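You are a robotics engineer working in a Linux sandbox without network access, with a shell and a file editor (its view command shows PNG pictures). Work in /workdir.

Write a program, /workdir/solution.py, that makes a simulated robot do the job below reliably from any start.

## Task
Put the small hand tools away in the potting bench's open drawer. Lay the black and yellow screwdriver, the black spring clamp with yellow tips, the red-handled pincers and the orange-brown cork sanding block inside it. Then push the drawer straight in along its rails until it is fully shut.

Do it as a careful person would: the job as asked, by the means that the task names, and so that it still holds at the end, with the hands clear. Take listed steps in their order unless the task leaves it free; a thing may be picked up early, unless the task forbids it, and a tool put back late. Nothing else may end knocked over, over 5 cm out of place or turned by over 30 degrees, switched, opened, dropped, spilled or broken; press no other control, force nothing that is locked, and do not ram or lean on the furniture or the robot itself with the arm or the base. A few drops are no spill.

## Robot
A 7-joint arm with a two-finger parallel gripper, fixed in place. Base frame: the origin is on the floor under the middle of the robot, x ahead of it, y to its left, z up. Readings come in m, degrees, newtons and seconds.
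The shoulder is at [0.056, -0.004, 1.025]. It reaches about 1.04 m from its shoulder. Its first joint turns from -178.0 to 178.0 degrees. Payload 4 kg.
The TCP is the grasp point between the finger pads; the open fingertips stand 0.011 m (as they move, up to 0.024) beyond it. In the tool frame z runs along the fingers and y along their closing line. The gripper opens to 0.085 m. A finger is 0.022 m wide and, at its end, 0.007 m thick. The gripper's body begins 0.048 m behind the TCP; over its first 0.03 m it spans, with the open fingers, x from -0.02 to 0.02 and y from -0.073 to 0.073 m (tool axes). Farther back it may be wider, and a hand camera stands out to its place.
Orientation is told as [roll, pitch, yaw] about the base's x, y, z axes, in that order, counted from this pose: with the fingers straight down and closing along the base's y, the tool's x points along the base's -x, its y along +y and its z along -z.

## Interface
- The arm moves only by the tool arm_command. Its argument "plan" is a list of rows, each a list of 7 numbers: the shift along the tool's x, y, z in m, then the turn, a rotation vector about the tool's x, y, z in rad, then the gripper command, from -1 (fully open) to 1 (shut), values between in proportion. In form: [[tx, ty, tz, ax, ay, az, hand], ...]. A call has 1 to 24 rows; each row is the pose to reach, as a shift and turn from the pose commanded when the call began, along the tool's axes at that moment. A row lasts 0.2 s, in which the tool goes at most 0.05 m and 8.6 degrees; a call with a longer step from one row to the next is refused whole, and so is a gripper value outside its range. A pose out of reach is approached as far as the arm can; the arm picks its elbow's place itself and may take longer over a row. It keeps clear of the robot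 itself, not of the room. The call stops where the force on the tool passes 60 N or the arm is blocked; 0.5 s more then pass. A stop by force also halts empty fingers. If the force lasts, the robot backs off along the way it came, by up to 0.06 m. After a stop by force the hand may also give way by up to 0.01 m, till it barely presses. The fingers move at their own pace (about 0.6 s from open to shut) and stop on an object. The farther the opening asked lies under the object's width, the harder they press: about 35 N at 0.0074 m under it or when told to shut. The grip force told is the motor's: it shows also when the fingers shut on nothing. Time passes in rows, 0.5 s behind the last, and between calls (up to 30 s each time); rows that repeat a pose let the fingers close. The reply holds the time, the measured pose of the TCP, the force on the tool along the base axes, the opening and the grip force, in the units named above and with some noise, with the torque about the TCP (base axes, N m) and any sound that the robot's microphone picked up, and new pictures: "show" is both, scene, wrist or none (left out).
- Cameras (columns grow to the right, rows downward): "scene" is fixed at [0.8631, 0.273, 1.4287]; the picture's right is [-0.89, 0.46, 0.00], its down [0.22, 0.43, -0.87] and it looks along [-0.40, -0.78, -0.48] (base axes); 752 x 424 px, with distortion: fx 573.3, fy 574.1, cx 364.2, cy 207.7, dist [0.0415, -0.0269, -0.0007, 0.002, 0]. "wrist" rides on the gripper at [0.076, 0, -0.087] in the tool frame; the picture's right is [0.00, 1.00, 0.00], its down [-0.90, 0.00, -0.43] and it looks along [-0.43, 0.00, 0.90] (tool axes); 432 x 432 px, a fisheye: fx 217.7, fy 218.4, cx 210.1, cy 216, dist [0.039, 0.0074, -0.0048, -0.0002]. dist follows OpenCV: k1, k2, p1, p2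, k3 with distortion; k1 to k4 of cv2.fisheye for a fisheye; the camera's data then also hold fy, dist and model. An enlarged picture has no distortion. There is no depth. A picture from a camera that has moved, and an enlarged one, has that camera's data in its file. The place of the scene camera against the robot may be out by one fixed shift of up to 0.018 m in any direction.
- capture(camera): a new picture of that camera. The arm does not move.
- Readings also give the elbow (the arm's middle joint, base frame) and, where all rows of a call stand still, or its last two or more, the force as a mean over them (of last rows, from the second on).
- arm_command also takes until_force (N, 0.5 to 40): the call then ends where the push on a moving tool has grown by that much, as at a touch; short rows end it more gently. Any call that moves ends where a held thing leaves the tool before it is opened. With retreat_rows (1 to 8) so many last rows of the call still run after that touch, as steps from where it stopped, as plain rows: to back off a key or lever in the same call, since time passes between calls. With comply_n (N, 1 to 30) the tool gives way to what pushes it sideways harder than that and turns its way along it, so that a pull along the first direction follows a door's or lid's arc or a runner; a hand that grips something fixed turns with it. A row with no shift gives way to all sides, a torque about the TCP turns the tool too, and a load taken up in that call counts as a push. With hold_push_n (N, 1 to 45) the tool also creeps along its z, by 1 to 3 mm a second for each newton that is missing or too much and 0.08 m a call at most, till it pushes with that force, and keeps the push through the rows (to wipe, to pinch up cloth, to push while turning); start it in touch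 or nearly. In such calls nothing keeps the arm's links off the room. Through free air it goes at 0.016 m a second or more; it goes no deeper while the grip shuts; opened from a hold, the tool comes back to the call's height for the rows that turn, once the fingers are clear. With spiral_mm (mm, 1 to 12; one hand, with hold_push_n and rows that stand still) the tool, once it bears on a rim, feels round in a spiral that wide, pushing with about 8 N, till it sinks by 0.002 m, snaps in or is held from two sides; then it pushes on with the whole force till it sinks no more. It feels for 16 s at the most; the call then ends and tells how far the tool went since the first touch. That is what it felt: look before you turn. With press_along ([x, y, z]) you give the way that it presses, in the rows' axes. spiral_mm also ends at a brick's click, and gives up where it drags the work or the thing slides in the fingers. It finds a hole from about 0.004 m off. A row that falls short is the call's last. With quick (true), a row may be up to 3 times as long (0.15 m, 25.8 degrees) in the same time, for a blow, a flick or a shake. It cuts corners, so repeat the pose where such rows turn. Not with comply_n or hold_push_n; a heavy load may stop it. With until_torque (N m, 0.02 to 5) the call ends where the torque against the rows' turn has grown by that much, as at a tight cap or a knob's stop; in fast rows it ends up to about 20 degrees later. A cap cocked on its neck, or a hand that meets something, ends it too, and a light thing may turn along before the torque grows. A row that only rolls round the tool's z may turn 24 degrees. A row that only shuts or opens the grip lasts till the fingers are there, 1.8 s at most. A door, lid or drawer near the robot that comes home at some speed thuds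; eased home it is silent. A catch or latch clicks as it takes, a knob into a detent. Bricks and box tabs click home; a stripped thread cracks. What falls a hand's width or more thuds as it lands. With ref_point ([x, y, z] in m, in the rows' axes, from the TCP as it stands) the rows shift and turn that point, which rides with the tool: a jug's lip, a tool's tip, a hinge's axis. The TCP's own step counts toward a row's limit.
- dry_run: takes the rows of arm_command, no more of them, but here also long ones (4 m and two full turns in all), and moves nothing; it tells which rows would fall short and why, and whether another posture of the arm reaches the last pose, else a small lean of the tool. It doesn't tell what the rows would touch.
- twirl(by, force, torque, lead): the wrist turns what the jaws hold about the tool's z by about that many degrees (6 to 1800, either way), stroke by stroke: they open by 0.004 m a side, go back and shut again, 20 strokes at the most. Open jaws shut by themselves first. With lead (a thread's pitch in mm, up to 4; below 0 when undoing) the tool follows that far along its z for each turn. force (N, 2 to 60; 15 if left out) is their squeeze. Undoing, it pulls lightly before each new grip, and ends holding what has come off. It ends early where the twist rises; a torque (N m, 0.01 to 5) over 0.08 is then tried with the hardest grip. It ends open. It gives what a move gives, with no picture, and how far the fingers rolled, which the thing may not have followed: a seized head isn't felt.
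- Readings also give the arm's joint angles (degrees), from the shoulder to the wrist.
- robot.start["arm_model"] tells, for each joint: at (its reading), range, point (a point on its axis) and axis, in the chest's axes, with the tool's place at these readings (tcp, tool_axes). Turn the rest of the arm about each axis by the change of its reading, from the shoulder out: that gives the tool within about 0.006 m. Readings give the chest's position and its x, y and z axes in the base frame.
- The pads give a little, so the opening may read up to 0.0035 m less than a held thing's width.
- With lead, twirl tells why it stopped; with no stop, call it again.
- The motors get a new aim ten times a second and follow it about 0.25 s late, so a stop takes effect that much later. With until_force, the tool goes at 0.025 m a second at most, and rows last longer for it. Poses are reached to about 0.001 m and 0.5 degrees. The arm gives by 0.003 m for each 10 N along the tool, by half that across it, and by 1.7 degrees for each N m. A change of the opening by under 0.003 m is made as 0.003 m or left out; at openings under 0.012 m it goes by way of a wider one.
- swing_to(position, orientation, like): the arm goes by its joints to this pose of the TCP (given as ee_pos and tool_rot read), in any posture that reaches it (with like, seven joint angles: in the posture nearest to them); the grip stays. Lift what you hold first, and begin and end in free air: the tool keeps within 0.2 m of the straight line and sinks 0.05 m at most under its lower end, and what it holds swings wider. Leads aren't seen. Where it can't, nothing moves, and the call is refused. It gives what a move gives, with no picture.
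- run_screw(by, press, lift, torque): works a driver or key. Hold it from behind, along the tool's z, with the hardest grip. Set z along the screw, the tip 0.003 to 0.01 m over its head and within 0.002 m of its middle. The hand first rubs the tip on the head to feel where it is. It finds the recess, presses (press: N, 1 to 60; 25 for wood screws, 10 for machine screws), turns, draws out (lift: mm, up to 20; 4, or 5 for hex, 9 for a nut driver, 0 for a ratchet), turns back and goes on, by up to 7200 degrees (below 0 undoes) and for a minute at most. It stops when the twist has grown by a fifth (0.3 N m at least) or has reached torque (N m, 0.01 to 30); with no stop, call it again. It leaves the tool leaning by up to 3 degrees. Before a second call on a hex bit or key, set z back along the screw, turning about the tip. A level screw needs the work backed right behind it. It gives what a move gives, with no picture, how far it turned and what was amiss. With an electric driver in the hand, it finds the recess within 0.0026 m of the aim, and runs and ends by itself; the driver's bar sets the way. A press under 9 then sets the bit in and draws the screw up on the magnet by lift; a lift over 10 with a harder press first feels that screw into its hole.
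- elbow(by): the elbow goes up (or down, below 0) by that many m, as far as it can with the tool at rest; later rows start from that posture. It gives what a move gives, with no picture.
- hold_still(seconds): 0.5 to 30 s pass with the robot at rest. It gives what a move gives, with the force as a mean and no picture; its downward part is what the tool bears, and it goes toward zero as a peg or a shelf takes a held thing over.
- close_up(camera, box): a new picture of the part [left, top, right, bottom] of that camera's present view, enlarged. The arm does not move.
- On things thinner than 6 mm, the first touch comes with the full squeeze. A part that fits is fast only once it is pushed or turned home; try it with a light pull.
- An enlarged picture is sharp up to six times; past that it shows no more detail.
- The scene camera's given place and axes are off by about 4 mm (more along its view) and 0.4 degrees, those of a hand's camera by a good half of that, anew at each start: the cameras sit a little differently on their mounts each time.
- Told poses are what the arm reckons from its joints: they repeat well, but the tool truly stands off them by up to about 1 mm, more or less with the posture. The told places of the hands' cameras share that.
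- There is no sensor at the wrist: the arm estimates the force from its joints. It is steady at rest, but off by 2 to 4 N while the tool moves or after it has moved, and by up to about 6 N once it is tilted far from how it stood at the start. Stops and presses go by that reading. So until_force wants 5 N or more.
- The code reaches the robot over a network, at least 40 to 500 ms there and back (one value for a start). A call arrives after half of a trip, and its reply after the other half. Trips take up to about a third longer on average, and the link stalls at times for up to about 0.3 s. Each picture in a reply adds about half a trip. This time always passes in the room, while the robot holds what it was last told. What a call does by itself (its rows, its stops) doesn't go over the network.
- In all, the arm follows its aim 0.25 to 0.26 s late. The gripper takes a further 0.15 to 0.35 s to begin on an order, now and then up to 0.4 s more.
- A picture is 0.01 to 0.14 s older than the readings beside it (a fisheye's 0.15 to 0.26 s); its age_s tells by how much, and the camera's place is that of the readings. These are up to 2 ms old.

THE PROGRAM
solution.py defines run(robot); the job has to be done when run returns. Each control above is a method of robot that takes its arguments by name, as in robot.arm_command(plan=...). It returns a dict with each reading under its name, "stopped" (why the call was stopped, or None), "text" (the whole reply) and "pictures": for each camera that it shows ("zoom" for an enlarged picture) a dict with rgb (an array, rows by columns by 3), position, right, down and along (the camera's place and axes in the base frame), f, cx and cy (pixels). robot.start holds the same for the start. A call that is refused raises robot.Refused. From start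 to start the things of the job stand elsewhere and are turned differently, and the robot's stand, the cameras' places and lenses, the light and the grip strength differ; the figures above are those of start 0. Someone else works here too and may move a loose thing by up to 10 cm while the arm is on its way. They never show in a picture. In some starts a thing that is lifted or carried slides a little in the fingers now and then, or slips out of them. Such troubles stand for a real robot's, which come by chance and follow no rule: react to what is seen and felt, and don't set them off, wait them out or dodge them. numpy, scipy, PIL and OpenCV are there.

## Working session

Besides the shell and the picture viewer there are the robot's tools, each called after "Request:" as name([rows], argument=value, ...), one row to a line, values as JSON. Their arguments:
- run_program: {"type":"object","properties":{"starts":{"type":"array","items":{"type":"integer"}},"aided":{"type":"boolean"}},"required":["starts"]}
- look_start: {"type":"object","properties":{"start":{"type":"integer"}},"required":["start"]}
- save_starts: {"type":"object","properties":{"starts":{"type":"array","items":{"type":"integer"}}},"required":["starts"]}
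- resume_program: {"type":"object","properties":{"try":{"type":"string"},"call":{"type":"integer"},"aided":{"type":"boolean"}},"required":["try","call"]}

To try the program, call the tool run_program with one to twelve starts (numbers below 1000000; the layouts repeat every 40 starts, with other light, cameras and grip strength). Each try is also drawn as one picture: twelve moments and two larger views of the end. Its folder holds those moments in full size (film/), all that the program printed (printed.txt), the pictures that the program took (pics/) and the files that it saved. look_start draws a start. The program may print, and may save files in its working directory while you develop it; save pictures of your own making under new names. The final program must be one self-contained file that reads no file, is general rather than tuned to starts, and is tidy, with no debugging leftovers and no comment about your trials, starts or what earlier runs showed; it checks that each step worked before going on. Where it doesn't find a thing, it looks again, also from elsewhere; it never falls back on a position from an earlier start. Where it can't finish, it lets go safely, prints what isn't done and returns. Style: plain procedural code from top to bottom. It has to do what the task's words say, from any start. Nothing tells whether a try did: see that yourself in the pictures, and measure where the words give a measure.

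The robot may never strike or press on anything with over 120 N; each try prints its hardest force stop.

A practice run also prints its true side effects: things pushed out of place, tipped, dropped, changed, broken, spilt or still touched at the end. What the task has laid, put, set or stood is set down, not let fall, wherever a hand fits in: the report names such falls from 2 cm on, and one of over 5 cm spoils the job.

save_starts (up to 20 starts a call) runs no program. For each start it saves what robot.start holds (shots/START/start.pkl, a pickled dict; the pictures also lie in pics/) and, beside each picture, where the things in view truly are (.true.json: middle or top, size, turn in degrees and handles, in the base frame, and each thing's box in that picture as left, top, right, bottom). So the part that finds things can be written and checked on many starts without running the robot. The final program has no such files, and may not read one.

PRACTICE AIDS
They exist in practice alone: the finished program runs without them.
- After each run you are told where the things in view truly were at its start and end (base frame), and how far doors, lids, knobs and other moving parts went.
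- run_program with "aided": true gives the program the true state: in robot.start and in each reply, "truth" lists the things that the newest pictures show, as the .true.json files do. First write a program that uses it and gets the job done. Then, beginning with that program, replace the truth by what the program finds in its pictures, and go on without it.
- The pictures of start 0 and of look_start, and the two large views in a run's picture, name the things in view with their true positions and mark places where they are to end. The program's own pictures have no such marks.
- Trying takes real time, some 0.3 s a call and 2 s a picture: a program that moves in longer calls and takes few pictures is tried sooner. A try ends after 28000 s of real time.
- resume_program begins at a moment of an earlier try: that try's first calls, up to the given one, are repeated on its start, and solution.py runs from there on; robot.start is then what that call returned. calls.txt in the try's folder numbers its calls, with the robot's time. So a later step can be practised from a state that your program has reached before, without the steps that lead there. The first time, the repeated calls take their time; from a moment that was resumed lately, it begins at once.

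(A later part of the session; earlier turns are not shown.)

View /tmp/s219_all.png

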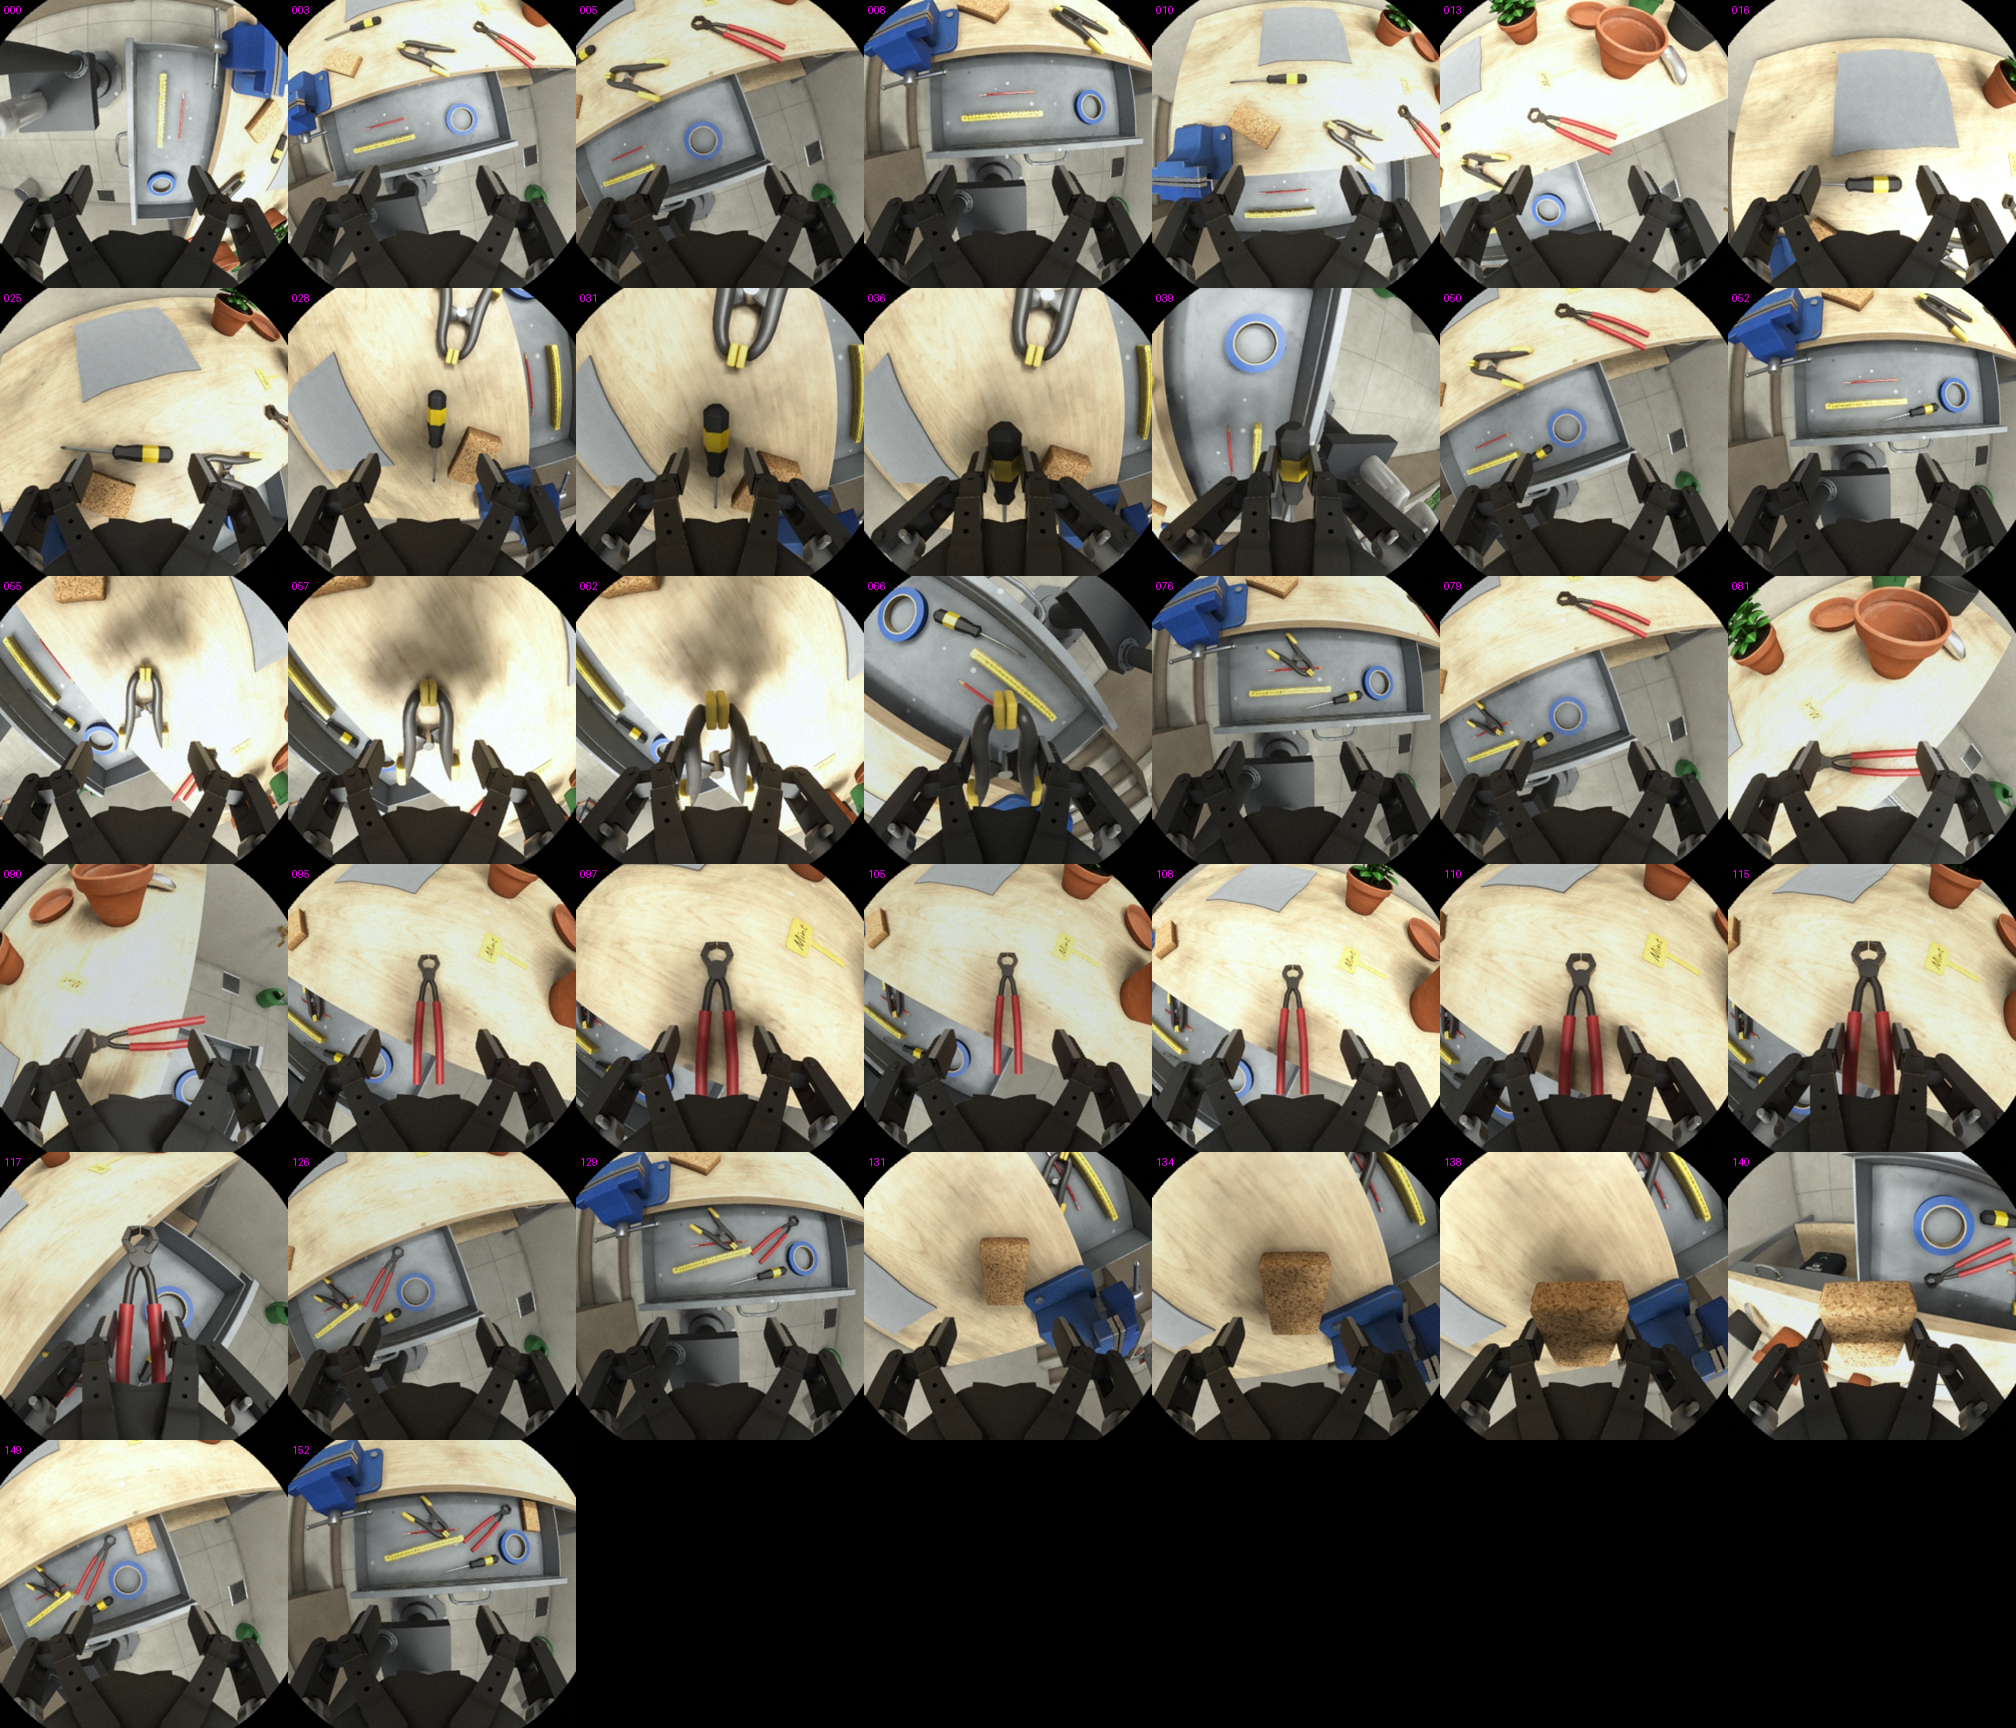

